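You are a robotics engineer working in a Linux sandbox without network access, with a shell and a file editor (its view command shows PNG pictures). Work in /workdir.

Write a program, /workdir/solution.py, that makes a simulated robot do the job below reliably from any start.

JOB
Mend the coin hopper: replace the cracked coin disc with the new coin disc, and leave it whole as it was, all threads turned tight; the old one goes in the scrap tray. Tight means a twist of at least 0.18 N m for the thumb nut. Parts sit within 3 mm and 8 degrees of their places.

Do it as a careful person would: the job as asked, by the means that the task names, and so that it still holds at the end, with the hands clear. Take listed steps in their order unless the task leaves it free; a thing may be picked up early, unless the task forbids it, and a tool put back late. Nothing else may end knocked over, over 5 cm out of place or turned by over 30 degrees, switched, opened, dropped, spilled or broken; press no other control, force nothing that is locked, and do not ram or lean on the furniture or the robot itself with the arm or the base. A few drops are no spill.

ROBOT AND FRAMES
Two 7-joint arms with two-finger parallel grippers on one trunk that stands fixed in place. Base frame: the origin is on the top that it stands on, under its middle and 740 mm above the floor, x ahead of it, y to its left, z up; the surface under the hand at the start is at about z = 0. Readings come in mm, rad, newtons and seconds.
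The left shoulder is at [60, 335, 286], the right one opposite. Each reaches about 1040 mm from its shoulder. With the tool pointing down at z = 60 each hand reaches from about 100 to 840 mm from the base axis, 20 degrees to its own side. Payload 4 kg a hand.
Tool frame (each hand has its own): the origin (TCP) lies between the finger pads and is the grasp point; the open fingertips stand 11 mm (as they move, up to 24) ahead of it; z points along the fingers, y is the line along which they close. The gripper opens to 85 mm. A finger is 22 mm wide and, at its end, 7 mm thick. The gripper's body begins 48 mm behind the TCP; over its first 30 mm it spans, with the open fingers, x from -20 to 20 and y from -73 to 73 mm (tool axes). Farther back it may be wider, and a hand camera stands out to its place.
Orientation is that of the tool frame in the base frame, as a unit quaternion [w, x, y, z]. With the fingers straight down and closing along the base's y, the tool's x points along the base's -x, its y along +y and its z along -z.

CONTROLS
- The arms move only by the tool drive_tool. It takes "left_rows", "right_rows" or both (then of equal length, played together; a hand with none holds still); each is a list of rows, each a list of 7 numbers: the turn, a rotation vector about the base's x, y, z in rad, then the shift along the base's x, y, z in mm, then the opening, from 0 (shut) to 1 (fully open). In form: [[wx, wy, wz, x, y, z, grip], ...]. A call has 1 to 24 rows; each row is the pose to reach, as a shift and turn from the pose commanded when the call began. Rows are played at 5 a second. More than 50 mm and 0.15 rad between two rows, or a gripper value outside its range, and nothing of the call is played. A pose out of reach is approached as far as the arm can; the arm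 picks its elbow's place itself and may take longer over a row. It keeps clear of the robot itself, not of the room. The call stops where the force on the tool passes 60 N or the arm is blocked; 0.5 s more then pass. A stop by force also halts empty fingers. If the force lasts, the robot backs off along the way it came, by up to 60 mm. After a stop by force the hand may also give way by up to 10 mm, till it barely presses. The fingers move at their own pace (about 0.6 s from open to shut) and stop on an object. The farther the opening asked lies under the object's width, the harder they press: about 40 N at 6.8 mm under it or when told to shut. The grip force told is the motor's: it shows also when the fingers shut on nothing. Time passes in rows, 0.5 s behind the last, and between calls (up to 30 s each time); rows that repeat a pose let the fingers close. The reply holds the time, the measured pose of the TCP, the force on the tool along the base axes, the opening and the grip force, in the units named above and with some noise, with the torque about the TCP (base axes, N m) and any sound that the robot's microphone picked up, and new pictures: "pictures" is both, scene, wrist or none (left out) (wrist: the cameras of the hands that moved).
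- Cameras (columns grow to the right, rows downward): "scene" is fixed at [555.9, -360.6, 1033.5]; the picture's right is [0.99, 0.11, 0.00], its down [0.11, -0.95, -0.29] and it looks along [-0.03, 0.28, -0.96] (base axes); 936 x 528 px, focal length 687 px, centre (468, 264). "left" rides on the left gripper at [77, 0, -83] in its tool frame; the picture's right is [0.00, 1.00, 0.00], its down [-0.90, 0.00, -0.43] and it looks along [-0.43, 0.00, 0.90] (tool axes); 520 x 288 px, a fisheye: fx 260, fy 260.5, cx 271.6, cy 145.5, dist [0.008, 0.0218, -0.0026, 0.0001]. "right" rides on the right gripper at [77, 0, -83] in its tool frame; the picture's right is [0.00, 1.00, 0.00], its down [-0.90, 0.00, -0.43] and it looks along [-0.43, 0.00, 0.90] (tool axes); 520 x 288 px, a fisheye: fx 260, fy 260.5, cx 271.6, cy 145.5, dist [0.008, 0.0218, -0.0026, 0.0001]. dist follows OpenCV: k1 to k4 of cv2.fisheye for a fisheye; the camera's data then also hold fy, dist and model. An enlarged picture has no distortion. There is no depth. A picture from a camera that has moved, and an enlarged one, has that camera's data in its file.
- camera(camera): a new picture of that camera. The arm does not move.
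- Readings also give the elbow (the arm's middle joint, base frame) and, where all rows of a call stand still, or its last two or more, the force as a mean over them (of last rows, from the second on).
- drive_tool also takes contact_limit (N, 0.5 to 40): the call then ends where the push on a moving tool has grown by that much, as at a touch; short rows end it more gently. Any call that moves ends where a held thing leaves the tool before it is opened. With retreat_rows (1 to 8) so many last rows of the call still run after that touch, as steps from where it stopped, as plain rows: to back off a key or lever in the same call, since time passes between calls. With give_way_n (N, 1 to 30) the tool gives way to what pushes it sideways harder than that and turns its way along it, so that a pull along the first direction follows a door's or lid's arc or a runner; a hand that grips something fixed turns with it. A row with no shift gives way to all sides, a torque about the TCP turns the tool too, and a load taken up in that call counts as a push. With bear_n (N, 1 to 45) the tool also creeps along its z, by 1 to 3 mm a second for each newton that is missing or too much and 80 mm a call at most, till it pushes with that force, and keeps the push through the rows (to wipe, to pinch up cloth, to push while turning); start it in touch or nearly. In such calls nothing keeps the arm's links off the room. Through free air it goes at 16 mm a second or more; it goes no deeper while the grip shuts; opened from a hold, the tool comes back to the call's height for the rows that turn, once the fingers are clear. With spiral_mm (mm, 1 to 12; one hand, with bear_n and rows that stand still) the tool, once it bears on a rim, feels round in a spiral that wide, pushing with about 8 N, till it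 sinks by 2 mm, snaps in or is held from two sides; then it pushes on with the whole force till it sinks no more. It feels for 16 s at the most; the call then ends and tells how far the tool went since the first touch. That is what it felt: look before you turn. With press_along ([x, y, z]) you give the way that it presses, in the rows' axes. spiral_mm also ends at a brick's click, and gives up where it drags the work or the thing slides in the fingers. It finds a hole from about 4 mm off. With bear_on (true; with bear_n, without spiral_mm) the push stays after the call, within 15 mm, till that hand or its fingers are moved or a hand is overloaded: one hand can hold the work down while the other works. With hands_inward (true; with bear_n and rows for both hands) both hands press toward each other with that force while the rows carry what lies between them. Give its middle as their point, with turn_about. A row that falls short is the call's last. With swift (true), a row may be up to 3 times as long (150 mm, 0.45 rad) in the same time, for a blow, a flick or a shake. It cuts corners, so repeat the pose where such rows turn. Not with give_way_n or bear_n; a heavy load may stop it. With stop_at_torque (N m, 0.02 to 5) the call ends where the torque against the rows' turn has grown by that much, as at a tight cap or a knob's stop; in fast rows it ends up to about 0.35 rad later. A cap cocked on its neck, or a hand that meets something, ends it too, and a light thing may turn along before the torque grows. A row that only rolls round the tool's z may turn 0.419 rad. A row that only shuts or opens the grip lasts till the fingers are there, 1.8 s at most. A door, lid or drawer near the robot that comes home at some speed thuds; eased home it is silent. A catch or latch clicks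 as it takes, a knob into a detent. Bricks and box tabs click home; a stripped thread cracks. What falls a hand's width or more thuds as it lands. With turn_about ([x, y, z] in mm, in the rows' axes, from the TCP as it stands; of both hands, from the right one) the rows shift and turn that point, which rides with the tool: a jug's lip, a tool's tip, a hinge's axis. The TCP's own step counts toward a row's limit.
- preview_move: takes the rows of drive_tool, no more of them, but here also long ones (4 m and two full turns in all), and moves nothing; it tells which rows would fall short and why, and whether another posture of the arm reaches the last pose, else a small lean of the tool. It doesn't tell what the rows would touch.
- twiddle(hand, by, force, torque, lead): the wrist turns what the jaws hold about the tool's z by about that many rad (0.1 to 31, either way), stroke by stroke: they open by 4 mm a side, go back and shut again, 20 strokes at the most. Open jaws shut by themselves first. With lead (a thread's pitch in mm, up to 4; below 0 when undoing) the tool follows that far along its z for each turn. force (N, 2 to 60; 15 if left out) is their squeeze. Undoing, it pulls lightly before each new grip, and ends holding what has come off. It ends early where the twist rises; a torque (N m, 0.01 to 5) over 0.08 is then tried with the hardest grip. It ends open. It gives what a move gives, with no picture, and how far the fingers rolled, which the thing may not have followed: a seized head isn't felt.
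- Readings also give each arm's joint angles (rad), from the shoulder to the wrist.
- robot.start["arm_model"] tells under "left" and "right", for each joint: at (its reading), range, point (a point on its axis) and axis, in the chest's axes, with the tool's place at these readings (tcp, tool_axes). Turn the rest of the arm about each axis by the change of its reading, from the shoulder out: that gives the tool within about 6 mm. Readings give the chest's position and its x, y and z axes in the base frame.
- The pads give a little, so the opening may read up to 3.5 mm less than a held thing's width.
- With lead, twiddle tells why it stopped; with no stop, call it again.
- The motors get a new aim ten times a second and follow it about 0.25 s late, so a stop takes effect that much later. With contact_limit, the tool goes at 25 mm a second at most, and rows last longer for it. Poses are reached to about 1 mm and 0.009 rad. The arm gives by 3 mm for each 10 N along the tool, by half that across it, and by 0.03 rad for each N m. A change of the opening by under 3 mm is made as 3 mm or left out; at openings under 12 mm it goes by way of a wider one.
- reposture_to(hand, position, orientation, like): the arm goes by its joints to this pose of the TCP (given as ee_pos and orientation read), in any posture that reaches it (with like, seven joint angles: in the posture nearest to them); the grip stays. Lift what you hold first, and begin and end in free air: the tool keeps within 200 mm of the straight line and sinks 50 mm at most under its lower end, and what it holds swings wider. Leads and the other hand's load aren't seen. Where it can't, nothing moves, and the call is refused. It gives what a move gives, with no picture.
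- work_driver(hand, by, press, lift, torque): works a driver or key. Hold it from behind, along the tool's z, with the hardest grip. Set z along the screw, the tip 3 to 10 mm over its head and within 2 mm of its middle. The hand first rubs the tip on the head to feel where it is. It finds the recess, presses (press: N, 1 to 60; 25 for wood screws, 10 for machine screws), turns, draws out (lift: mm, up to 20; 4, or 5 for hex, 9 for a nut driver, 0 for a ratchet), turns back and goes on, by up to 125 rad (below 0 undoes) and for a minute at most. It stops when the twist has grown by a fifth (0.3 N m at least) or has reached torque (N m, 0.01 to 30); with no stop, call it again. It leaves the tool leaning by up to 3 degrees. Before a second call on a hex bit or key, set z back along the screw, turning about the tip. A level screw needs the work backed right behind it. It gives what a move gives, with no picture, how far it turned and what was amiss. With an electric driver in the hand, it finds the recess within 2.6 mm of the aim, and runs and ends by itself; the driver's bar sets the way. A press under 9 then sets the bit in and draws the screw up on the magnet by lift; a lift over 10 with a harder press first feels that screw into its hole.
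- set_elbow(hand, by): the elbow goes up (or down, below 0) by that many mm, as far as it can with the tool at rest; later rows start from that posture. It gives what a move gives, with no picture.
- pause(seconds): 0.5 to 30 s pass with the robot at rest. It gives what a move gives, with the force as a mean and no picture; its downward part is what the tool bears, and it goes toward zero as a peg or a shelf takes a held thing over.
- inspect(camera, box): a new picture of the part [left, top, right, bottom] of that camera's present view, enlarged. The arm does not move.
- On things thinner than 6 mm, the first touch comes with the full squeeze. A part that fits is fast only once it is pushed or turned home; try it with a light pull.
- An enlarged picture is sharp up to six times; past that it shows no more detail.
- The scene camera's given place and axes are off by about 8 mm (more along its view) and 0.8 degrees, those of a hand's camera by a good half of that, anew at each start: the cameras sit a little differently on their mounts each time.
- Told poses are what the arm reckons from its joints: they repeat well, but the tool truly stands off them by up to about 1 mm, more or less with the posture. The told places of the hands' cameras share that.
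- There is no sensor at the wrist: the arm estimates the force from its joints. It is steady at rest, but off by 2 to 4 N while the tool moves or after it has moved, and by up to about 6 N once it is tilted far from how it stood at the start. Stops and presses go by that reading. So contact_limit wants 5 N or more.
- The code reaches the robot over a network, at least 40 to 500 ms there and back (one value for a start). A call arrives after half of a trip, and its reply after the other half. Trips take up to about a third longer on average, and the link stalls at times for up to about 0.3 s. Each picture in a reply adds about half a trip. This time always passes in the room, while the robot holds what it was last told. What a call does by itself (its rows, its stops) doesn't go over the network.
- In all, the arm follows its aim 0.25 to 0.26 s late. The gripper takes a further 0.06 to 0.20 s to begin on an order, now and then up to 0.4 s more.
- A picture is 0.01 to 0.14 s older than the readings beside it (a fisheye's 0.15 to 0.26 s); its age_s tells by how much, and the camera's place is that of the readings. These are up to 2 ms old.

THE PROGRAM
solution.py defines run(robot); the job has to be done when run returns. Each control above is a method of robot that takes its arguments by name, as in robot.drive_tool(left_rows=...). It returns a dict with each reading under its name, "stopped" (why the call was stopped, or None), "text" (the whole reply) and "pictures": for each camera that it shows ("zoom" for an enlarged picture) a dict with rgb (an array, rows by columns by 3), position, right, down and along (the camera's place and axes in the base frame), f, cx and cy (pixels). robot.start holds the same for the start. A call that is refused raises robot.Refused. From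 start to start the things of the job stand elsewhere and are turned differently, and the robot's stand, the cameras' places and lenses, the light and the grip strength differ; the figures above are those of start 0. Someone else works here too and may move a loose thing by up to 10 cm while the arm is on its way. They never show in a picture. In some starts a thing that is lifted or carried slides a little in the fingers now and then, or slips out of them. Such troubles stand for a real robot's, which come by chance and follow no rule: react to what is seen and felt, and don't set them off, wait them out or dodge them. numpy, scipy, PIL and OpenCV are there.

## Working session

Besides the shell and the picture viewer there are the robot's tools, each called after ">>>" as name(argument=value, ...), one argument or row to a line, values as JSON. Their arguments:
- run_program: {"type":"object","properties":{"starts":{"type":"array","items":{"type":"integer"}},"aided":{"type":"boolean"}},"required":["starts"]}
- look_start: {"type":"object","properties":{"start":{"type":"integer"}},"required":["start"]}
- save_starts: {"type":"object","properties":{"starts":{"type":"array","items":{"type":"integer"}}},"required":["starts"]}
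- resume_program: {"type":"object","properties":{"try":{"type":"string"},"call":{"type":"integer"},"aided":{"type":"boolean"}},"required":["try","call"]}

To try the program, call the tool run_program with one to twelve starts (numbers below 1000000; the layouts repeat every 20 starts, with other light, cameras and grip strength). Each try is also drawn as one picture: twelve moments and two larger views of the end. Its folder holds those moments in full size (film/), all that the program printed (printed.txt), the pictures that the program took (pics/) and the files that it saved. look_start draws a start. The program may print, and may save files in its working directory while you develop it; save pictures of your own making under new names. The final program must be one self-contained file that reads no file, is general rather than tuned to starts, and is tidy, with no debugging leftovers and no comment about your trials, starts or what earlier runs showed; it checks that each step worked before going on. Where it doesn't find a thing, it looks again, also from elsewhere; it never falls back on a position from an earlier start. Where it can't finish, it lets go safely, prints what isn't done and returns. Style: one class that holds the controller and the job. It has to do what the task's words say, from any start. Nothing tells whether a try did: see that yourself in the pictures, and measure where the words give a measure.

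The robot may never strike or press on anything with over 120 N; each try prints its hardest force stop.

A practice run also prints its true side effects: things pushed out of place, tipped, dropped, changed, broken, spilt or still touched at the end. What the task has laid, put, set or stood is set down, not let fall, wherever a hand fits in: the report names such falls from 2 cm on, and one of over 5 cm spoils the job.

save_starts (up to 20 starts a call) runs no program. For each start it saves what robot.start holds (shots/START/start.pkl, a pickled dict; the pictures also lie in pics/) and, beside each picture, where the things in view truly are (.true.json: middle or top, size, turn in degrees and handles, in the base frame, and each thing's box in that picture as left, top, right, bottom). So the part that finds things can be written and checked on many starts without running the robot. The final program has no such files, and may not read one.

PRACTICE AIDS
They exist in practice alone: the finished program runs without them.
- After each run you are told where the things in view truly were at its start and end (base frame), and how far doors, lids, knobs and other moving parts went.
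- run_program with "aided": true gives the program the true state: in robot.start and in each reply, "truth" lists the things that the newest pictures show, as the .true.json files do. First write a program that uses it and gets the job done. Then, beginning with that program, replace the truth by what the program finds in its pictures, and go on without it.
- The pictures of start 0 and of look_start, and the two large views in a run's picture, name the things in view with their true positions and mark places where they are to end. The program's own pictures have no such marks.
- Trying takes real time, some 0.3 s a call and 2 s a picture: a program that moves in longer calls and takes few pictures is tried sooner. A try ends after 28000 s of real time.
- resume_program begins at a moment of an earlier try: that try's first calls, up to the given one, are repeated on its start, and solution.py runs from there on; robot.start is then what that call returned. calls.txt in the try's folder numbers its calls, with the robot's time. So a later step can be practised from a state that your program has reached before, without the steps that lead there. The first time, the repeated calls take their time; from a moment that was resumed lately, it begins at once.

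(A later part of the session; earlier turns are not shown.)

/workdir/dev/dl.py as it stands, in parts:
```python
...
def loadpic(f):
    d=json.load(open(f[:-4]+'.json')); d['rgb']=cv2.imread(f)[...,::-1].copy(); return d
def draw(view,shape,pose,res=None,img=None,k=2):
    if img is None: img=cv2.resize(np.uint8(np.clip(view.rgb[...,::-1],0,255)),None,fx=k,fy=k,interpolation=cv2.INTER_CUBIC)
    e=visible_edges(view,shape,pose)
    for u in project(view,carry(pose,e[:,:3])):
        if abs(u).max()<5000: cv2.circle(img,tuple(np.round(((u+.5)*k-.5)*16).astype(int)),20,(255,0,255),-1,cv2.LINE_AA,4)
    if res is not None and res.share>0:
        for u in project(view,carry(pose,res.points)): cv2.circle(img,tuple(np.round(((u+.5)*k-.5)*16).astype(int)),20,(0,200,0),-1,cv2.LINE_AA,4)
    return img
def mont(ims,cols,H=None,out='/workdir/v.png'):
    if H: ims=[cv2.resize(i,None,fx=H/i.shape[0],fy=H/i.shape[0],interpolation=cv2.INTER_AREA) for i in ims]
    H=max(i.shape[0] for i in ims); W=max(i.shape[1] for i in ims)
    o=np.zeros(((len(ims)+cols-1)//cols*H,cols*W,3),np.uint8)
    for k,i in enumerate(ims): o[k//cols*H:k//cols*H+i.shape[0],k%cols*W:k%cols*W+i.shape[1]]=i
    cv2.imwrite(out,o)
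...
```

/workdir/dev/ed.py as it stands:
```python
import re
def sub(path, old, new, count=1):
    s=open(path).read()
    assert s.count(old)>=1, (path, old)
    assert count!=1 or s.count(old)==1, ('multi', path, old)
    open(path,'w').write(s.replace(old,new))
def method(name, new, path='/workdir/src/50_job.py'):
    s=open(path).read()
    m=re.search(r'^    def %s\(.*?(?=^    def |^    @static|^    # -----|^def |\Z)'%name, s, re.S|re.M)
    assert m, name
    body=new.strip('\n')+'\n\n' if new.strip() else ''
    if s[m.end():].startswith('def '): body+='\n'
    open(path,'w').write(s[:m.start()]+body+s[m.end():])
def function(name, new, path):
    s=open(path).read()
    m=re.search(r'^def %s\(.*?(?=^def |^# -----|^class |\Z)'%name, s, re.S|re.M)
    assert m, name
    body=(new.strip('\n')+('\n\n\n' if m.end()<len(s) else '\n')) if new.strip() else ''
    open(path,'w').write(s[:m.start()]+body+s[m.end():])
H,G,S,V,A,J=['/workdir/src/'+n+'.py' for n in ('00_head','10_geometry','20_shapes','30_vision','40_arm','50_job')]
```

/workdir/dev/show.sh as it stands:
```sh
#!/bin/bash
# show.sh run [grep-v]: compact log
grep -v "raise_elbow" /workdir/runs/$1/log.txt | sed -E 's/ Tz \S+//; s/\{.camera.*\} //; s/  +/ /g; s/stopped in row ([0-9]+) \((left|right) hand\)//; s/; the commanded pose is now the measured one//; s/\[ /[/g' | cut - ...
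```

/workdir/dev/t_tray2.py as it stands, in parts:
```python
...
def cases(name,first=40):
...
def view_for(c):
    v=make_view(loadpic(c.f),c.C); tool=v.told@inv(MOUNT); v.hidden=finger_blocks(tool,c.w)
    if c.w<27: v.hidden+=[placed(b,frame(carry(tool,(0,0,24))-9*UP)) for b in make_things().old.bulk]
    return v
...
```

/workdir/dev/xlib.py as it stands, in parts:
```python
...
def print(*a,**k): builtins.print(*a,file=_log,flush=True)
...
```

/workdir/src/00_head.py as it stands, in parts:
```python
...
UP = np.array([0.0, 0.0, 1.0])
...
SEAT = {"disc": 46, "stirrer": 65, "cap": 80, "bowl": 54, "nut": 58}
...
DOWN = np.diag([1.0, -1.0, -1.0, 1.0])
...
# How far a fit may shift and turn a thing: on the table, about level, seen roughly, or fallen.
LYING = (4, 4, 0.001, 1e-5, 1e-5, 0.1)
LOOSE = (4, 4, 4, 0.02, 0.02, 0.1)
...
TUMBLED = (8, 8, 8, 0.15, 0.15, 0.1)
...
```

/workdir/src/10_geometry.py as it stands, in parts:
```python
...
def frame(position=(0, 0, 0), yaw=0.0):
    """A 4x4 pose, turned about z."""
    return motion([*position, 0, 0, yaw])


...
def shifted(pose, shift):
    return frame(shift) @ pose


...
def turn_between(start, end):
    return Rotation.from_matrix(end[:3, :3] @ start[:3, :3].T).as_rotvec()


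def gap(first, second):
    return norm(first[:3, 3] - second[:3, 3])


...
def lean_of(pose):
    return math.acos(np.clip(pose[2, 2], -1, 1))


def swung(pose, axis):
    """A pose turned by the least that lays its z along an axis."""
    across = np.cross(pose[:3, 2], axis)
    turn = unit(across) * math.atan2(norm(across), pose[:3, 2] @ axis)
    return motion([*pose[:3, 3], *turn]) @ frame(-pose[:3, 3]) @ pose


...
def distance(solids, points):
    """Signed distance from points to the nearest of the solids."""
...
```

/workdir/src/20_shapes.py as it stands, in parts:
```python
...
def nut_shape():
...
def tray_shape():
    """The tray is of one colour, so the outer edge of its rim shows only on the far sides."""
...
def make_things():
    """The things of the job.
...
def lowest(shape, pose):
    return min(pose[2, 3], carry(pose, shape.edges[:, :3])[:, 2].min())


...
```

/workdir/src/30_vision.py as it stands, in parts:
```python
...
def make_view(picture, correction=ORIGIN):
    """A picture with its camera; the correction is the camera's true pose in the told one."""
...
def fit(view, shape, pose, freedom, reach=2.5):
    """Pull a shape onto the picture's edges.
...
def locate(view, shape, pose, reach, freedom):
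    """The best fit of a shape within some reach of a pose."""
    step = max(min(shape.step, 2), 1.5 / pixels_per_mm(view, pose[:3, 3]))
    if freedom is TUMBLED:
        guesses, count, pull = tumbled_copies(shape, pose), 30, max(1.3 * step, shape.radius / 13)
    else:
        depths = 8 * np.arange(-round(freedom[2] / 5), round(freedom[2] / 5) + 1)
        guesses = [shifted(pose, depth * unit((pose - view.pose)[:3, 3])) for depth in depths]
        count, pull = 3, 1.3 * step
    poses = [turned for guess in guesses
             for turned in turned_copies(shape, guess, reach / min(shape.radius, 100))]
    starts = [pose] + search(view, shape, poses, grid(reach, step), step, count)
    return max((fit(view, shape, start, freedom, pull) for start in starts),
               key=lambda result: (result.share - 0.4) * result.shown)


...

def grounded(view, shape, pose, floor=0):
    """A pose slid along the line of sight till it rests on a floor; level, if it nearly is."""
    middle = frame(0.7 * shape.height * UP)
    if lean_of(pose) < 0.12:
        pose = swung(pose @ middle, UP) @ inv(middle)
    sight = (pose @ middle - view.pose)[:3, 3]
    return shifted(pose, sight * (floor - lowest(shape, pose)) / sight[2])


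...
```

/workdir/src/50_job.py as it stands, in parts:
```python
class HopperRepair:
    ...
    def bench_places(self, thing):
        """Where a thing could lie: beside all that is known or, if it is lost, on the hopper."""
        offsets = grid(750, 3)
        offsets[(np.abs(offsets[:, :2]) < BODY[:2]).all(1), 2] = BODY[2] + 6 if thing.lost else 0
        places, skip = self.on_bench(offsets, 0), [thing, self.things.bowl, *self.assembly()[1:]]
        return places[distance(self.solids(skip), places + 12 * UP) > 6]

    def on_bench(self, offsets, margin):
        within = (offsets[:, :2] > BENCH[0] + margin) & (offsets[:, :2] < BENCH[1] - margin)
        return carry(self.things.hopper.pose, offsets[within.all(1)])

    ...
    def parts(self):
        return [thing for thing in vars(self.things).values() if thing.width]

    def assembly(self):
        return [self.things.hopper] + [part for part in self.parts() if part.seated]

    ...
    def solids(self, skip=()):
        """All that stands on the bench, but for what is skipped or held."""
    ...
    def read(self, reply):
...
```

View /workdir/v.png

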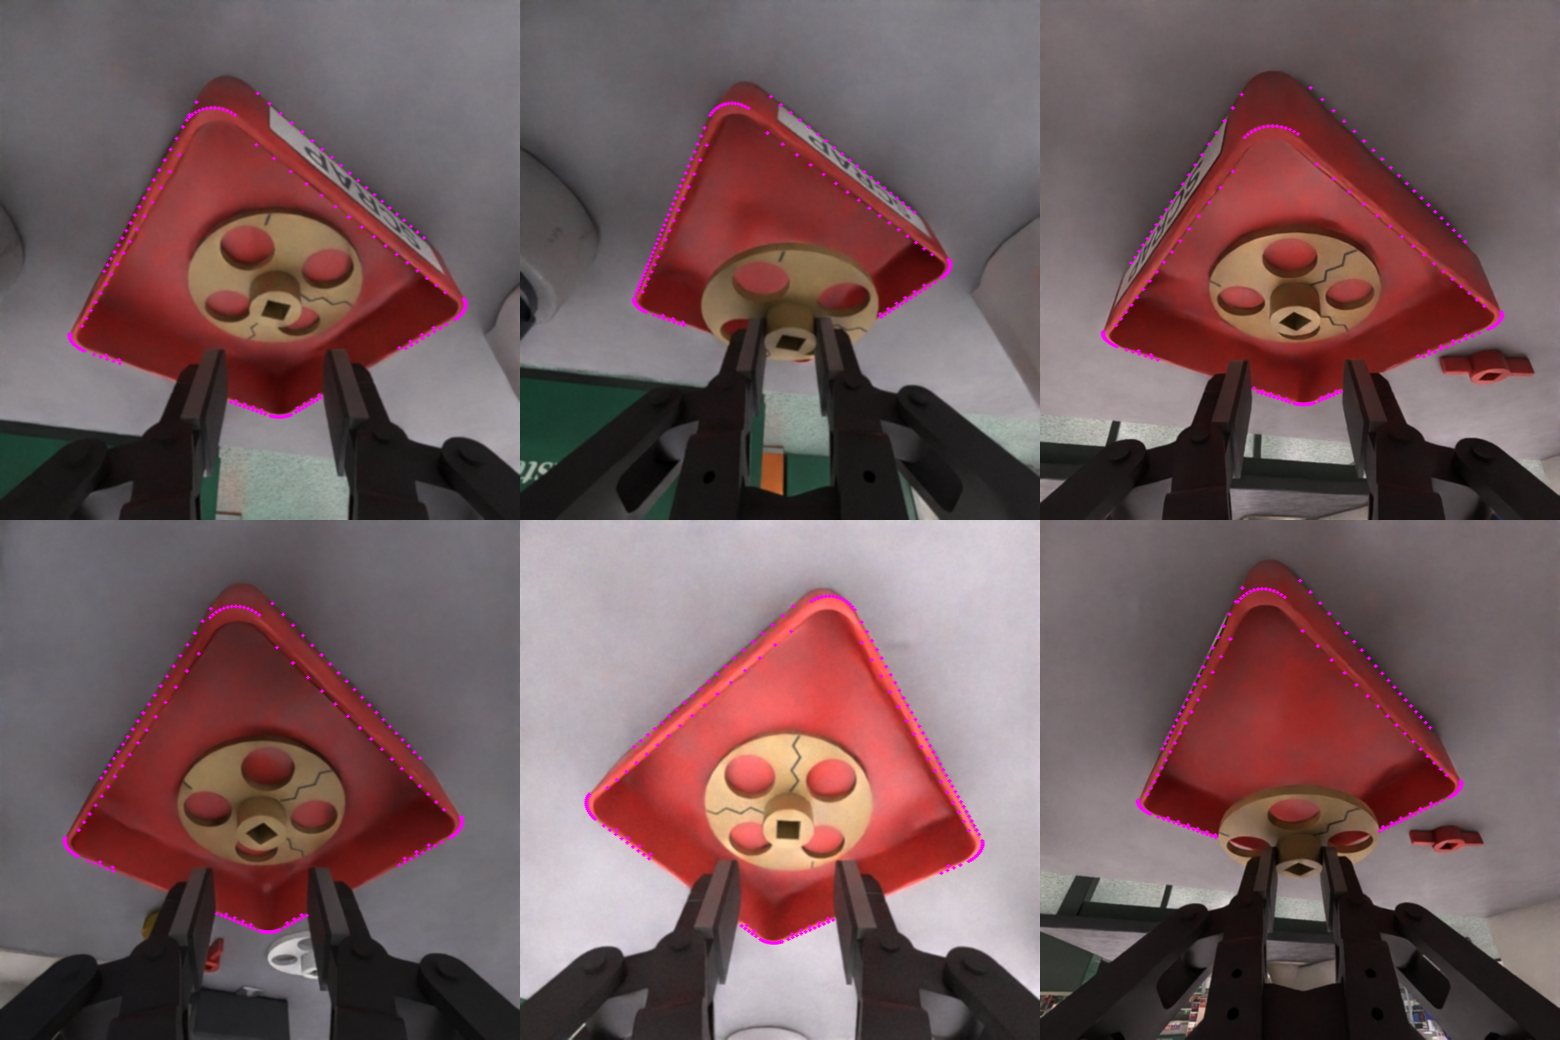

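```bash
cd /workdir && W=215 bash dev/show.sh 052_start353 | grep -B9 -A3 "Trouble" | sed -E 's/travel\/take_route\///; s/ j\S+ e \[[^]]*\]//' ; W=215 bash dev/show.sh 052_start353 | awk '/slipped out/{f=1} /Done: take off the second/{f=0} f' | grep -E "SIGHT|HOLD|>>>|set_jaws|pic" | sed -E 's/ j\S+ e \[[^]]*\]//'
```

```text
162 352s l unscrew/holds_fast/slide 1 [179.3 88.2 92. ] r1.00 l0.00 sw0.20 F [-0.1, -2.9, -0.5] w 27.6 g 34.5 
163 356s l unseat/unscrew/swing_back 8 [181. 89.4 91.7] r-1.02 l0.01 sw-0.39 F [1.5, 1.0, -0.5] w 34.8 g 0.1 
164 358s l unseat/unscrew/stroke 7 [178.8 88.6 92.3] r1.00 l0.00 sw0.20 F [-0.5, -1.8, 0.3] w 26.8 g 35.1 
165 360s l unscrew/holds_fast/slide 3 {'contact_limit': 9} [179.5 89.3 98.5] r0.99 l0.01 sw0.19 F [1.7, 0.0, -1.6] w 26.8 g 34.8 
166 361s l unseat/unscrew/slide 1 [179.6 89.4 112.9] r0.99 l0.01 sw0.19 F [1.5, 0.7, -0.9] w 26.8 g 34.5 
167 363s l follow 2 [180.4 90.2 165.9] r0.97 l0.01 sw0.10 F [0.6, 0.6, -2.8] w 26.8 g 35.0 
168 365s l follow 5 [289.9 231.3 164.7] r0.79 l0.00 sw0.12 F [-1.0, -0.4, -1.8] w 26.8 g 35.1 
169 367s l follow 7 [419.5 430.6 164.7] r0.60 l0.01 sw0.45 F [0.6, 0.2, -1.8] w 0.0 g 28.4 STOP : the held thing left the tool heard: thud
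 HEARD 'thud'
>>> Trouble: the second thumb nut slipped out of the fingers.
170 368s l _run_code/recover/set_jaws 1 [419.4 430.4 164.8] r0.60 l0.01 sw0.45 F [-0.1, 0.0, -1.0] w 34.8 g 0.0 
171 camera recover/find/picture pic 16
172 inspect spot/sight/zoom pic 17
--
238 519s l take/descend/slide 2 [443.3 480.2 45.6] r-1.91 l0.79 sw-0.17 F [1.4, 0.1, -0.4] w 34.8 g 0.1 
239 521s l descend/lower/slide 8 {'contact_limit': 8} [443.7 459.5 25.7] r-1.86 l0.79 sw-0.19 F [1.3, 0.6, 0.3] w 34.8 g 0.0 
240 522s l take_off/take/set_jaws 1 [443.5 459.7 25.7] r-1.86 l0.79 sw-0.19 F [1.4, 0.6, 0.5] w 28.0 g 34.8 
241 524s l take_off/take/slide 3 [443.7 460. 71.8] r-1.86 l0.79 sw-0.19 F [1.8, 1.1, -2.1] w 28.0 g 35.1 
243 526s r go_aloft/take_route/follow 3 [87.9 -728.2 399.5] r2.59 l0.01 sw-0.17 F [1.8, 2.0, 0.2] w 85.2 g 0.1 
245 532s l follow 19 [419.4 463.7 59.5] r-0.41 l0.15 sw0.40 F [1.5, 0.4, -1.2] w 28.0 g 34.6 
247 537s l follow 15 [402.9 466. 52.5] r0.58 l0.78 sw0.34 F [1.1, 0.6, -1.2] w 28.0 g 35.1 
250 inspect set_down/check_hold/zoom pic 28
 HOLD second thumb nut share 0.39/0.22 [10.6 -0.2 28.1] lean 0.3 err [1.5 0.1 24.5] yaw -0.0 tilt 0
>>> Trouble: the second thumb nut isn't seen in the fingers.
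251 541s l _run_code/recover/slide 4 {'contact_limit': 40} [403.4 465.7 53.5] r0.58 l0.79 sw0.09 F [-0.1, 0.4, -1.0] w 0.0 g 27.7 STOP : the held thing left the tool
>>> Trouble: the second thumb nut slipped out of the fingers.
252 542s l _run_code/recover/set_jaws 1 [403.4 465.7 53.5] r0.58 l0.78 sw0.09 F [-0.1, 0.5, -1.1] w 34.8 g 0.2 
253 545s l _run_code/recover/slide 4 {'contact_limit': 40} [403. 465.8 113.4] r0.58 l0.78 sw0.09 F [0.3, -0.5, -0.7] w 34.8 g 0.1 
254 camera recover/find/picture pic 29
>>> Trouble: the second thumb nut slipped out of the fingers.
170 368s l _run_code/recover/set_jaws 1 [419.4 430.4 164.8] r0.60 l0.01 sw0.45 F [-0.1, 0.0, -1.0] w 34.8 g 0.0 
171 camera recover/find/picture pic 16
172 inspect spot/sight/zoom pic 17
 SIGHT second thumb nut share 0.81/0.85 cpu 8.6 [469.1 519.7 13.1] 45.8 lean 89.8 err [-4.2 3.4 0.2] yaw 0.0 tilt 90
176 inspect measure/sight/zoom pic 18
 SIGHT second thumb nut share 0.86/1.15 cpu 8.0 [486.5 506.2 13.7] 52.8 lean 90.3 err [-0.3 0.3 0.6] yaw -0.0 tilt 90
184 inspect measure/sight/zoom pic 19
 SIGHT second thumb nut share 0.96/1.05 cpu 7.5 [486.3 506.1 14.3] 39.8 lean 90.2 err [-0.4 0.3 1.3] yaw 0.0 tilt 90
190 inspect measure/sight/zoom pic 20
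 SIGHT second thumb nut share 0.84/1.14 cpu 8.1 [486.8 505.8 13.9] 40.0 lean 90.0 err [0.1 -0. 0.9] yaw 0.0 tilt 90
193 436s l take_off/take/set_jaws 1 [479.8 511.2 30.1] r-1.05 l0.00 sw-0.12 F [1.0, -0.2, 0.9] w 28.0 g 35.4 
197 inspect set_down/check_hold/zoom pic 21
 HOLD second thumb nut share 0.83/0.97 [8.3 0.1 16.9] lean 90.3 err [-0.4 -0.1 0.3] yaw 0.0 tilt 90
200 446s l set_down/release/set_jaws 1 [444.1 440.3 30.1] r-1.82 l0.01 sw-0.15 F [0.4, -0.6, 0.5] w 34.8 g 0.1 
202 inspect measure/sight/zoom pic 22
 SIGHT second thumb nut share 0.76/1.15 cpu 6.7 [444. 432.3 13. ] -11.3 lean 90.5 err [-0.1 0.8 -0.1] yaw -0.0 tilt 90
>>> Trouble: the second thumb nut slipped out of the fingers.
252 542s l _run_code/recover/set_jaws 1 [403.4 465.7 53.5] r0.58 l0.78 sw0.09 F [-0.1, 0.5, -1.1] w 34.8 g 0.2 
254 camera recover/find/picture pic 29
255 inspect spot/sight/zoom pic 30
 SIGHT second thumb nut share 0.88/0.81 cpu 6.9 [394.8 456.1 0.3] 131.9 lean 0.5 err [-0.3 0.1 -0.2] yaw -0.0 tilt 0
>>> Done: take off the bowl.
261 inspect measure/sight/zoom pic 31
 SIGHT spindle cap share 0.97/0.82 cpu 0.2 [180.1 0.1 80. ] -90.0 lean 0.0 err [0.1 0.1 0.5] yaw 0.0 tilt 0
264 570s l unseat/take/set_jaws 1 [180.1 0.2 106.5] r-0.08 l0.00 sw-0.17 F [-0.1, 0.7, 0.2] w 22.0 g 35.0 
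267 inspect lift_off/check_hold/zoom pic 32
 HOLD spindle cap share 0.99/0.74 [-0. 0.1 26.9] lean 0.3 err [0.4 0.6 -0.6] yaw -0.0 tilt 0
271 inspect set_down/check_hold/zoom pic 33
 HOLD spindle cap share 0.99/0.74 [-0.1 0.1 27. ] lean 0.1 err [0.1 0.1 -0.5] yaw -0.0 tilt 0
274 583s l set_down/release/set_jaws 1 [300.6 -96.5 26.6] r0.60 l0.00 sw-0.09 F [0.9, 0.6, 0.9] w 34.8 g 0.0 
276 inspect measure/sight/zoom pic 34
 SIGHT spindle cap share 0.99/0.82 cpu 0.2 [300.8 -96.3 -0. ] -41.6 lean 0.0 err [-0.2 0.7 -0.5] yaw -0.0 tilt 0
>>> Done: take off the spindle cap.
280 inspect measure/sight/zoom pic 35
 SIGHT stirrer share 0.86/0.94 cpu 0.4 [180.4 0.4 65. ] -89.9 lean 0.0 err [0.4 0.4 -0. ] yaw 0.1 tilt 0
283 595s l unseat/take/set_jaws 1 [179.9 0.7 91.7] r-0.34 l0.00 sw-0.21 F [1.1, -0.4, 1.8] w 24.0 g 34.9 
286 inspect lift_off/check_hold/zoom pic 36
 HOLD stirrer share 0.92/0.88 [0. 0.1 27.4] lean 0.4 err [0.1 1. -1.2] yaw 0.0 tilt 0
289 inspect set_down/check_hold/zoom pic 37
 HOLD stirrer share 0.91/0.88 [-0.1 0.1 27.4] lean 0.1 err [-0.1 0.2 -0.5] yaw 0.4 tilt 1
292 608s l set_down/release/set_jaws 1 [323.8 -23.6 26.5] r0.00 l0.01 sw-0.14 F [1.3, -1.5, 0.9] w 36.0 g 0.1 
294 inspect measure/sight/zoom pic 38
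 SIGHT stirrer share 0.90/0.94 cpu 0.4 [323.9 -24.2 -0. ] -53.6 lean 0.0 err [-0.1 -0.2 -0. ] yaw 0.4 tilt 0
>>> Done: take off the stirrer.
299 inspect measure/sight/zoom pic 39
 SIGHT cracked coin disc share 0.78/0.94 cpu 0.3 [180.2 0.1 46. ] -89.9 lean 0.0 err [0.2 0.1 -0.5] yaw 0.1 tilt 0
302 623s l scrap_old_disc/take/set_jaws 1 [182.1 -5. 79.3] r-0.08 l0.39 sw-0.12 F [-0.3, -0.8, 0.3] w 24.4 g 34.8 
305 inspect lift_off/check_hold/zoom pic 40
 HOLD cracked coin disc share 0.81/0.71 [7.5 0.2 32.9] lean 0.2 err [-0.4 0.5 -0.1] yaw 0.1 tilt 0
314 inspect measure/sight/zoom pic 41
 SIGHT scrap tray share 0.56/0.60 cpu 0.4 [20. -157.8 -0. ] -19.3 lean 0.0 err [1. -0.8 -0.5] yaw -0.3 tilt 0
317 inspect set_down/check_hold/zoom pic 42
 HOLD cracked coin disc share 0.88/0.70 [7.5 0.2 32.9] lean 0.3 err [-0.5 -0.1 0.1] yaw -0.4 tilt 0
320 645s l set_down/release/set_jaws 1 [22.3 -164. 37.1] r1.93 l0.39 sw-0.05 F [-0.6, -0.6, 0.9] w 36.0 g 0.0 
322 inspect measure/sight/zoom pic 43
 SIGHT cracked coin disc share 0.83/1.04 cpu 0.6 [17.2 -165.3 4. ] 0.6 lean 0.0 err [0.2 0.7 -0.5] yaw -0.4 tilt 0
323 inspect measure/sight/zoom pic 44
 SIGHT scrap tray share 0.59/0.83 cpu 0.2 [20.1 -156.8 -0. ] -19.0 lean 0.0 err [1.1 0.2 -0.5] yaw 0.0 tilt 0
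>>> Done: lay the cracked disc in the scrap tray.
327 inspect measure/sight/zoom pic 45
 SIGHT new coin disc share 0.89/0.93 cpu 0.6 [210.7 -268.4 -0. ] -31.9 lean 0.0 err [-0.3 -0.4 -0.5] yaw 0.1 tilt 0
330 658s l fetch/take/set_jaws 1 [210.7 -268.6 31. ] r1.29 l0.00 sw0.13 F [1.6, -0.3, 0.8] w 24.4 g 34.7 
336 inspect slide_on/check_hold/zoom pic 46
 HOLD new coin disc share 0.91/0.60 [-0. 0.1 31.3] lean 0.3 err [-0.6 0.4 -0.8] yaw 0.1 tilt 0
342 675s l slide_on/release/set_jaws 1 [180.5 0.5 76.9] r0.18 l0.00 sw-0.04 F [1.3, 1.0, 1.2] w 36.0 g 0.1 
344 inspect measure/sight/zoom pic 47
 SIGHT new coin disc share 0.84/0.93 cpu 0.3 [180.7 0.3 45.4] -89.9 lean 0.1 err [0.7 0.3 -1.1] yaw 0.1 tilt 0
>>> Done: fit the new coin disc.
348 inspect measure/sight/zoom pic 48
 SIGHT stirrer share 0.93/0.94 cpu 0.4 [324.3 -24.6 -0. ] -53.6 lean 0.0 err [0.3 -0.6 -0. ] yaw 0.4 tilt 0
351 688s l fetch/take/set_jaws 1 [324.3 -24.9 27.2] r-0.00 l0.01 sw-0.03 F [0.8, -0.4, 0.9] w 24.0 g 34.7 
355 inspect slide_on/check_hold/zoom pic 49
 HOLD stirrer share 0.93/0.88 [-0.9 0.1 27.6] lean 0.6 err [0.2 0.9 -0.6] yaw 0.3 tilt 0
361 702s l slide_on/release/set_jaws 1 [180.7 -0.1 91.9] r-0.35 l0.01 sw-0.11 F [0.4, -0.4, 1.9] w 36.0 g 0.0 
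363 inspect measure/sight/zoom pic 50
 SIGHT stirrer share 0.93/0.94 cpu 0.4 [180.6 0.2 64.4] -90.1 lean 0.3 err [0.6 0.1 -0.6] yaw -0.1 tilt 0
>>> Done: fit the stirrer.
367 inspect measure/sight/zoom pic 51
 SIGHT spindle cap share 0.99/0.82 cpu 0.2 [300.5 -96.2 -0. ] -41.6 lean 0.0 err [-0.5 0.8 -0.5] yaw -0.0 tilt 0
370 715s l fetch/take/set_jaws 1 [300.3 -96. 27.5] r0.60 l0.00 sw0.02 F [0.3, -0.1, 1.3] w 22.0 g 34.8 
375 inspect slide_on/check_hold/zoom pic 52
 HOLD spindle cap share 0.99/0.75 [0.4 0.1 27.5] lean 0.2 err [0.2 0.6 0.3] yaw 0.0 tilt 0
381 728s l slide_on/release/set_jaws 1 [179.9 0. 108.2] r-0.08 l0.00 sw-0.08 F [0.8, -1.5, 1.0] w 34.8 g 0.0 
383 731s l slide_on/snap_home/set_jaws 1 [180.4 0.3 153.7] r-0.08 l0.00 sw-0.08 F [0.1, 1.8, -0.9] w 0.0 g 29.0 
388 738s l slide_on/snap_home/set_jaws 1 [180. 0.2 143.8] r-0.08 l0.01 sw-0.08 F [0.6, 0.0, 0.0] w 34.8 g 0.0 
389 inspect measure/sight/zoom pic 53
 SIGHT spindle cap share 0.99/0.82 cpu 0.2 [180.2 0.5 79.5] -90.0 lean 0.1 err [0.2 0.5 -0. ] yaw -0.0 tilt 0
>>> Done: fit the spindle cap.
394 inspect measure/sight/zoom pic 54
 SIGHT bowl share 0.82/0.62 cpu 0.8 [372.1 -263.3 -0. ] 40.1 lean 0.0 err [0.1 0.7 -0. ] yaw 0.1 tilt 0
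397 751s l fetch/take/set_jaws 1 [340.8 -226.3 60.3] r1.81 l0.00 sw0.25 F [1.0, -0.4, 1.3] w 4.8 g 32.2 
405 inspect slide_on/check_hold/zoom pic 55
 HOLD bowl share 0.86/0.58 [0. 48.2 60.3] lean 0.1 err [-0.6 0.6 -0.1] yaw 0.5 tilt 0
411 771s l slide_on/release/set_jaws 1 [228.9 0. 114.3] r-0.47 l0.00 sw-0.07 F [0.2, -1.3, 0.8] w 22.0 g 0.0 
413 inspect measure/sight/zoom pic 56
 SIGHT bowl share 0.86/0.62 cpu 0.5 [180.9 -0. 54.2] -90.1 lean 0.1 err [-0.2 -0. 0.2] yaw -0.1 tilt 0
>>> Done: fit the bowl.
416 inspect measure/sight/zoom pic 57
 SIGHT first thumb nut share 0.98/0.62 cpu 0.3 [277.2 -168.2 -0. ] -32.4 lean 0.0 err [0.2 0.8 -0.5] yaw -0.0 tilt 0
419 782s l fetch/take/set_jaws 1 [277.5 -168.3 28.1] r0.07 l0.00 sw-0.03 F [0.6, -0.2, 0.9] w 27.6 g 34.8 
424 inspect start_nut/check_hold/zoom pic 58
 HOLD first thumb nut share 0.99/0.62 [-0.6 0.1 28.4] lean 0.1 err [-0.8 0.2 -0.5] yaw -0.0 tilt 0
434 801s l put_on/start_nut/set_jaws 1 [180. -87.3 91.6] r-0.60 l0.01 sw-0.30 F [1.2, 0.3, -1.2] w 34.8 g 0.0 
499 952s l tighten/bears_twist/set_jaws 1 [180.2 -86.6 91.6] r0.39 l0.01 sw0.48 F [-0.1, -0.3, -0.2] w 34.8 g 0.1 
501 955s l tighten/bears_twist/set_jaws 1 [180.7 -86.9 91.7] r0.28 l0.00 sw0.46 F [0.3, -1.2, -0.4] w 35.2 g 0.1 
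503 958s l tighten/bears_twist/set_jaws 1 [180.1 -86.8 91.7] r0.17 l0.00 sw0.43 F [-0.3, -0.6, 0.1] w 34.8 g 0.0 
505 961s l tighten/bears_twist/set_jaws 1 [180.4 -86.7 91.6] r0.06 l0.00 sw0.41 F [0.3, -0.8, -0.4] w 35.6 g 0.0 
510 970s l tighten/bears_twist/set_jaws 1 [179.8 -87.4 91.8] r0.39 l0.01 sw0.55 F [0.4, 0.2, 1.2] w 34.8 g 0.1 
512 973s l tighten/bears_twist/set_jaws 1 [179.8 -87.3 91.7] r0.28 l0.00 sw0.52 F [0.2, -0.7, 0.8] w 35.2 g 0.1 
514 975s l tighten/bears_twist/set_jaws 1 [179.8 -87.2 91.7] r0.17 l0.00 sw0.50 F [-0.2, -0.4, 1.1] w 34.8 g 0.0 
516 inspect measure/sight/zoom pic 59
 SIGHT first thumb nut share 0.98/0.62 cpu 0.3 [179.9 -87.4 56.7] 0.0 lean 0.1 err [-0.1 0.5 -1.8] yaw -0.0 tilt 0
>>> Done: fit the first thumb nut.
524 inspect measure/sight/zoom pic 60
 SIGHT second thumb nut share 0.99/0.62 cpu 0.3 [394.7 456. -0. ] 131.9 lean 0.0 err [-0.3 0. -0.5] yaw -0.0 tilt 0
527 997s l fetch/take/set_jaws 1 [394.4 455.6 27.3] r0.12 l0.00 sw0.11 F [-0.1, -0.3, 0.7] w 27.6 g 34.8 
534 inspect start_nut/check_hold/zoom pic 61
 HOLD second thumb nut share 0.99/0.62 [-0.2 0.1 27.7] lean 0.2 err [-0.1 0.2 -0.4] yaw -0.0 tilt 0
541 1017s l put_on/start_nut/set_jaws 1 [179.3 89.4 90.4] r-1.00 l0.01 sw-0.54 F [1.1, -0.5, 0.7] w 35.6 g 0.0 
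582 1128s l tighten/bears_twist/set_jaws 1 [179.9 89.3 91.7] r0.38 l0.00 sw-0.02 F [-0.2, -0.7, 0.1] w 35.2 g 0.0 
584 1131s l tighten/bears_twist/set_jaws 1 [180.7 88.9 91.6] r0.27 l0.00 sw-0.03 F [-0.6, 0.3, 0.4] w 34.8 g 0.2 
586 1134s l tighten/bears_twist/set_jaws 1 [180.6 89. 91.9] r0.17 l0.00 sw-0.04 F [0.5, -0.3, 0.5] w 34.8 g 0.1 
591 1144s l tighten/bears_twist/set_jaws 1 [179.9 87.8 92.4] r0.39 l0.00 sw-0.07 F [1.6, 0.3, 0.1] w 34.8 g 0.0 
593 inspect measure/sight/zoom pic 62
 SIGHT second thumb nut share 1.00/0.62 cpu 0.2 [179.8 88.2 57.1] -0.0 lean 0.1 err [-0.2 0.2 -1.4] yaw -0.0 tilt 0
>>> Done: fit the second thumb nut.
>>> Done: clear the hands.
>>> The hopper is mended.
```

```bash
cd /workdir && grep -n "def swung" -A8 src/10_geometry.py; grep -n "def lies_flat" -A3 src/*.py; grep -n "def alike" -A6 src/*.py; cat > dev/t_spin.py <<'E'
exec(open('/workdir/dev/dl.py').read())
sh=nut_shape()
for n in (430,439,449,452):
    v=make_view(loadpic(f'/workdir/runs/051_start317/pics/{n}_zoom.png'))
    c=v.pose[:3,3]; d=v.pose[:3,:3]@np.r_[(np.array(v.rgb.shape[1::-1])/2-v.centre)/v.focal,1]; p=c+d*(8.5-c[2])/d[2]
    pose=frame(p+8.5*UP)@DOWN
    r=locate(v,sh,pose,14,TUMBLED); print(n,round(r.share,2),'lean',round(math.degrees(lean_of(r.pose))),'turn',norm(turn_between(pose,r.pose)).round(2),'gap',gap(pose,r.pose).round(1))
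E
python3 dev/t_spin.py
cat > dev/seated.py <<'E'
import glob,re,sys,collections,numpy as np
D=collections.defaultdict(list); Z={'new coin disc':46,'stirrer':65,'spindle cap':80,'bowl':54,'thumb nut':58}
for f in sorted(glob.glob('/workdir/runs/*/log.txt')):
    run=f.split('/')[-2]
    if int(run[:3])<int(sys.argv[1]): continue
    prev='';first={}
    for l in open(f):
        m=re.match(r'\s+SIGHT (.*) share \S+ cpu \S+ \[(.*?)\] \S+ lean (\S+)',l)
        if m: first.setdefault(m[1],np.array(m[2].split(),float))
        if l.startswith('>>> Done: fit'):
            m=re.match(r'\s+SIGHT (.*) share \S+ cpu \S+ \[(.*?)\] \S+ lean (\S+)',prev)
            if m:
                k=m[1].replace('first ','').replace('second ',''); p=np.array(m[2].split(),float)
                ref=first['spindle cap'] if k in('new coin disc','stirrer','spindle cap') else first[m[1]]
                D[k].append((np.hypot(*(p-ref)[:2]),p[2]-Z[k],float(m[3])))
        prev=l
for k,v in D.items(): v=np.array(v); print(k,len(v),'xy max',v[:,0].max().round(1),'z',v[:,1].min().round(1),v[:,1].mean().round(1),v[:,1].max().round(1),'sd',v[:,1].std().round(2),'lean max',v[:,2].max())
E
python3 dev/seated.py 36
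```

```text
57:def swung(pose, axis):
58-    """A pose turned by the least that lays its z along an axis."""
59-    across = np.cross(pose[:3, 2], axis)
60-    turn = unit(across) * math.atan2(norm(across), pose[:3, 2] @ axis)
61-    return motion([*pose[:3, 3], *turn]) @ frame(-pose[:3, 3]) @ pose
62-
63-
64-def lies_flat(pose):
65-    return lean_of(pose) < 0.06 and pose[2, 3] < TRAY_FLOOR + 3
src/10_geometry.py:64:def lies_flat(pose):
src/10_geometry.py-65-    return lean_of(pose) < 0.06 and pose[2, 3] < TRAY_FLOOR + 3
src/10_geometry.py-66-
src/10_geometry.py-67-
src/10_geometry.py:43:def alike(poses, pose, within):
src/10_geometry.py-44-    """Which of some poses are near a pose and turned much like it."""
src/10_geometry.py-45-    unlike = np.abs(poses - pose)
src/10_geometry.py-46-    return (unlike[:, :3, 3].max(1) < within) & (unlike[:, :3, :3].max((1, 2)) < 0.8)
src/10_geometry.py-47-
src/10_geometry.py-48-
src/10_geometry.py-49-def yaw_of(pose):
430 0.72 lean 177 turn 0.05 gap 3.4
439 0.8 lean 179 turn 0.88 gap 2.4
449 0.73 lean 178 turn 0.04 gap 3.6
452 0.81 lean 180 turn 0.35 gap 3.4
new coin disc 75 xy max 0.9 z -1.3 -0.7 -0.2 sd 0.2 lean max 0.4
stirrer 68 xy max 1.2 z -1.4 -0.8 -0.2 sd 0.25 lean max 0.7
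spindle cap 65 xy max 0.9 z -1.1 -0.8 -0.4 sd 0.16 lean max 0.3
bowl 63 xy max 1.4 z -0.7 -0.1 0.3 sd 0.18 lean max 0.3
thumb nut 122 xy max 1.0 z -1.6 -1.1 -0.5 sd 0.22 lean max 0.3
```

```bash
cd /workdir && python3 - <<'E'
exec(open('/workdir/dev/ed.py').read())
sub(V,'''    """The best fit of a shape within some reach of a pose."""
''','''    """The best fit of a shape within some reach of a pose; a round one keeps its spin.

    An arm knows its height only to a millimetre, which is allowed for in a lying thing's share.
    """
''')
sub(V,'''    return max((fit(view, shape, start, freedom, pull) for start in starts),
               key=lambda result: (result.share - 0.4) * result.shown)
''','''    best = max((fit(view, shape, start, freedom, pull) for start in starts),
               key=lambda result: (result.share - 0.4) * result.shown)
    eased = fit(view, shape, best.pose, LOOSE, pull) if freedom is LYING else best
    if gap(eased.pose, best.pose) < 3:
        best.share = max(best.share, eased.share - 0.1)
    if not shape.period:
        best.pose = swung(shifted(pose, (best.pose - pose)[:3, 3]), best.pose[:3, 2])
    return best
''')
sub(J,'''        places, skip = self.on_bench(offsets, 0), [thing, self.things.bowl, *self.assembly()[1:]]
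        return places[distance(self.solids(skip), places + 12 * UP) > 6]
''','''        places, skip = self.on_bench(offsets, 0), [thing, self.things.bowl, *self.assembly()[1:]]
        if thing is self.things.tray:
            skip += self.parts()
        return places[distance(self.solids(skip), places + 12 * UP) > 6]
''')
E
python3 dev/t_spin.py; cat > /tmp/t.py <<'E'
__name__='x'
exec(open('/workdir/dev/t_tray2.py').read())
cs=cases('scrap tray'); sh=tray_shape(); R=[]
for c in cs:
    v=view_for(c); c.r=locate(v,sh,c.pose,8,LYING); c.v=v
cs.sort(key=lambda c:c.r.share)
for c in cs[:6]: print(c.run,c.n,c.share,round(c.r.share,2),c.w)
print(np.percentile([c.r.share for c in cs],[2,10,50]))
mont([draw(c.v,sh,c.r.pose,k=1) for c in cs[:3]],3,H=480)
E
python3 /tmp/t.py
```

```text
430 0.72 lean 177 turn 0.05 gap 3.4
439 0.8 lean 179 turn 0.01 gap 2.4
449 0.73 lean 178 turn 0.04 gap 3.6
452 0.81 lean 180 turn 0.01 gap 3.4
052_start333 35 0.36 0.4 35.8
043_start273 35 0.57 0.42 35.9
041_start253 32 0.63 0.54 24.4
049_start289 82 0.48 0.54 35.9
044_start13 67 0.67 0.55 24.3
052_start353 41 0.56 0.59 24.4
[0.54 0.63 0.79]
```

View /workdir/v.png

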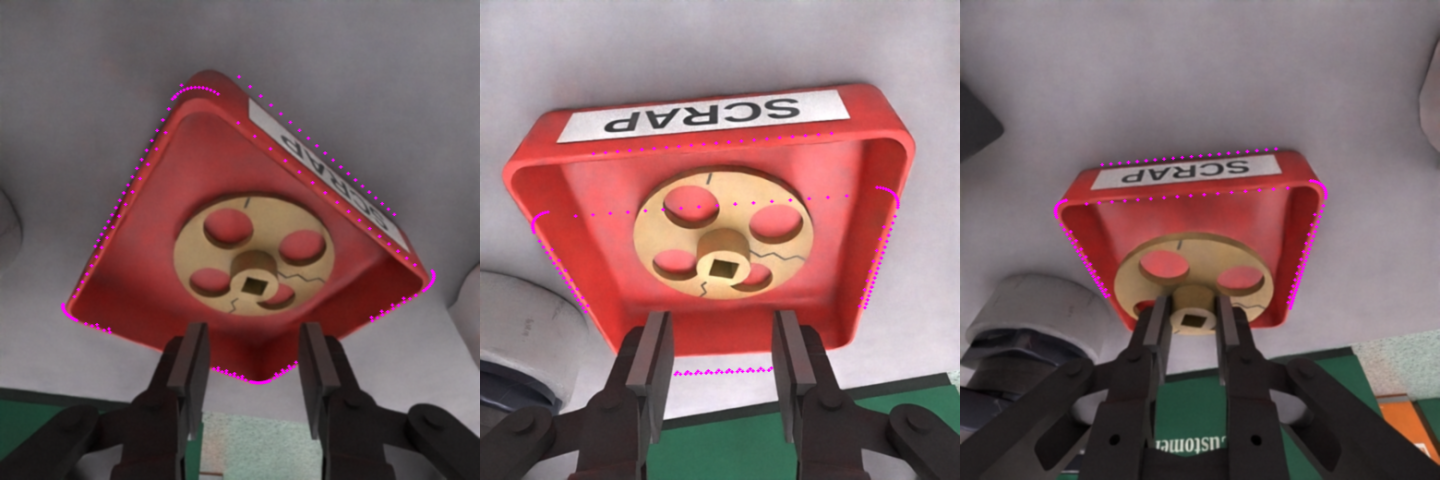

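```bash
cd /workdir && python3 - <<'E'
exec(open('/workdir/dev/ed.py').read())
sub(V,'''    An arm knows its height only to a millimetre, which is allowed for in a lying thing's share.
''','''    An arm knows its height only to a millimetre, so a lying thing is fitted with a little play
    in height, and then slid back along the line of sight.
''')
sub(V,'''    eased = fit(view, shape, best.pose, LOOSE, pull) if freedom is LYING else best
    if gap(eased.pose, best.pose) < 3:
        best.share = max(best.share, eased.share - 0.1)
''','''    if freedom is LYING:
        rise, sight = (best.pose - pose)[2, 3], (best.pose - view.pose)[:3, 3]
        best.pose = shifted(best.pose, -sight * rise / sight[2])
        best.share *= abs(rise) < 3.5
''')
sub(H,'LYING = (4, 4, 0.001, 1e-5, 1e-5, 0.1)','LYING = (4, 4, 0.4, 1e-5, 1e-5, 0.1)')
E
cat > dev/t_lying.py <<'E'
import sys
part=int(sys.argv[1])
__name__='x'
exec(open('/workdir/dev/t_tray2.py').read())
OLD=(4, 4, 0.001, 1e-5, 1e-5, 0.1)
T={t.name:t for t in vars(make_things()).values()}
rng=np.random.default_rng(0)
for name in [('scrap tray','stirrer','spindle cap'),('cracked coin disc','first thumb nut','bowl','new coin disc')][part]:
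    cs=[c for c in cases(name,44 if name!='scrap tray' else 40) if name=='scrap tray' or c.w>27 or name=='bowl']
    cs.sort(key=lambda c:c.share); cs=cs[:15]+cs[15::max(1,len(cs)//45)]; R=[]
    for c in cs:
        if name=='bowl': c.w=max(c.w,27)
        if min(abs(c.pose[2,3]-z) for z in (0,4,*SEAT.values()))>.05: continue
        v=view_for(c); g=shifted(c.pose,(*rng.uniform(-2,2,2),0)); sh=T[name].shape
        a=locate(v,sh,g,8,OLD); b=locate(v,sh,g,8,LYING)
        far=locate(v,sh,shifted(c.pose,(18,22,0)),8,LYING)
        R.append((a.share,b.share,gap(a.pose,b.pose),far.share*(gap(far.pose,b.pose)>2)*(far.shown>.25)))
        if b.share<.55 or R[-1][2]>.5 or R[-1][3]>.42: print('   ',c.run,c.n,c.share,np.array(R[-1]))
    R=np.array(R); print(name,len(R),'min',R.min(0),'med',np.median(R,0),'max',R.max(0),flush=True)
E
(timeout 560 python3 dev/t_lying.py 0 >/tmp/a.txt & timeout 560 python3 dev/t_lying.py 1 > /tmp/b.txt; wait); cat /tmp/a.txt /tmp/b.txt
```

```text
    052_start333 35 0.36 [0.39 0.4  0.35 0.23]
    052_start333 32 0.47 [0.59 0.54 0.52 0.22]
    049_start289 82 0.48 [0.48 0.51 0.57 0.19]
    043_start273 35 0.57 [0.42 0.51 5.78 0.31]
scrap tray 64 min [0.39 0.4  0.   0.08] med [0.79 0.8  0.08 0.23] max [0.94 0.95 5.78 0.38]
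    044_start6 28 0.91 [0.91 0.91 0.01 0.47]
stirrer 58 min [0.6  0.7  0.   0.01] med [0.88 0.89 0.01 0.21] max [0.96 0.97 0.09 0.47]
    045_start68 69 0.94 [0.95 0.95 0.04 0.49]
    044_start13 38 0.98 [0.98 0.99 0.01 0.44]
spindle cap 27 min [0.85 0.9  0.   0.  ] med [0.97 0.98 0.01 0.13] max [1.   1.   0.11 0.49]
    048_start274 115 0.39 [0.38 0.38 0.01 0.14]
    048_start276 58 0.51 [0.53 0.52 0.07 0.14]
cracked coin disc 36 min [0.38 0.38 0.   0.13] med [0.79 0.87 0.02 0.21] max [0.89 0.97 0.14 0.36]
first thumb nut 17 min [0.6  0.61 0.01 0.  ] med [0.88 0.96 0.06 0.1 ] max [1.   1.   0.1  0.42]
bowl 58 min [0.76 0.76 0.   0.05] med [0.84 0.86 0.03 0.16] max [0.92 0.92 0.13 0.23]
new coin disc 46 min [0.62 0.89 0.   0.08] med [0.81 0.93 0.02 0.2 ] max [0.94 0.95 0.06 0.39]
```

```bash
cd /workdir && python3 - <<'E'
exec(open('/workdir/dev/ed.py').read())
sub(V,'''    An arm knows its height only to a millimetre, so a lying thing is fitted with a little play
    in height, and then slid back along the line of sight.
''','''    An arm knows its pose only to a millimetre, so even a lying thing is fitted with a little
    play, and then set back on what it lies on.
''')
sub(V,'''        rise, sight = (best.pose - pose)[2, 3], (best.pose - view.pose)[:3, 3]
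        best.pose = shifted(best.pose, -sight * rise / sight[2])
        best.share *= abs(rise) < 3.5
''','''        best.share *= abs((best.pose - pose)[2, 3]) < 3.5
        best.pose = grounded(view, shape, best.pose, lowest(shape, pose), pose[:3, 2])
''')
sub(V,'''def grounded(view, shape, pose, floor=0):
''','''def grounded(view, shape, pose, floor=0, up=UP):
''')
sub(V,'''    if lean_of(pose) < 0.12:
        pose = swung(pose @ middle, UP) @ inv(middle)
''','''    if norm(pose[:3, 2] - up) < 0.12:
        pose = swung(pose @ middle, up) @ inv(middle)
''')
sub(H,'LYING = (4, 4, 0.4, 1e-5, 1e-5, 0.1)','LYING = (4, 4, 1, 0.004, 0.004, 0.1)')
E
(timeout 560 python3 dev/t_lying.py 0 >/tmp/a.txt & timeout 560 python3 dev/t_lying.py 1 > /tmp/b.txt; wait); cat /tmp/a.txt /tmp/b.txt
```

```text
    052_start333 35 0.36 [0.39 0.62 1.09 0.23]
    052_start333 32 0.47 [0.59 0.68 1.13 0.22]
    049_start289 82 0.48 [0.48 0.61 0.86 0.18]
    049_start289 79 0.53 [0.5  0.66 0.88 0.26]
    052_start353 41 0.56 [0.57 0.67 0.69 0.27]
    043_start273 35 0.57 [0.42 0.53 5.92 0.3 ]
scrap tray 64 min [0.39 0.53 0.01 0.07] med [0.79 0.81 0.13 0.23] max [0.94 0.94 5.92 0.38]
    044_start6 28 0.91 [0.91 0.92 0.01 0.46]
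stirrer 58 min [0.6  0.72 0.   0.  ] med [0.88 0.92 0.02 0.21] max [0.96 0.98 0.1  0.46]
    045_start68 69 0.94 [0.95 0.94 0.16 0.48]
    044_start13 38 0.98 [0.98 0.99 0.01 0.47]
spindle cap 27 min [0.85 0.91 0.   0.  ] med [0.97 0.98 0.03 0.14] max [1.   1.   0.19 0.48]
cracked coin disc 36 min [0.38 0.56 0.   0.13] med [0.79 0.88 0.04 0.21] max [0.89 0.97 0.2  0.35]
first thumb nut 17 min [0.6  0.91 0.02 0.  ] med [0.88 0.99 0.1  0.08] max [1.   1.   0.17 0.4 ]
bowl 58 min [0.76 0.77 0.   0.05] med [0.84 0.88 0.04 0.16] max [0.92 0.93 0.2  0.24]
new coin disc 46 min [0.62 0.89 0.01 0.07] med [0.81 0.93 0.05 0.21] max [0.94 0.96 0.1  0.38]
```

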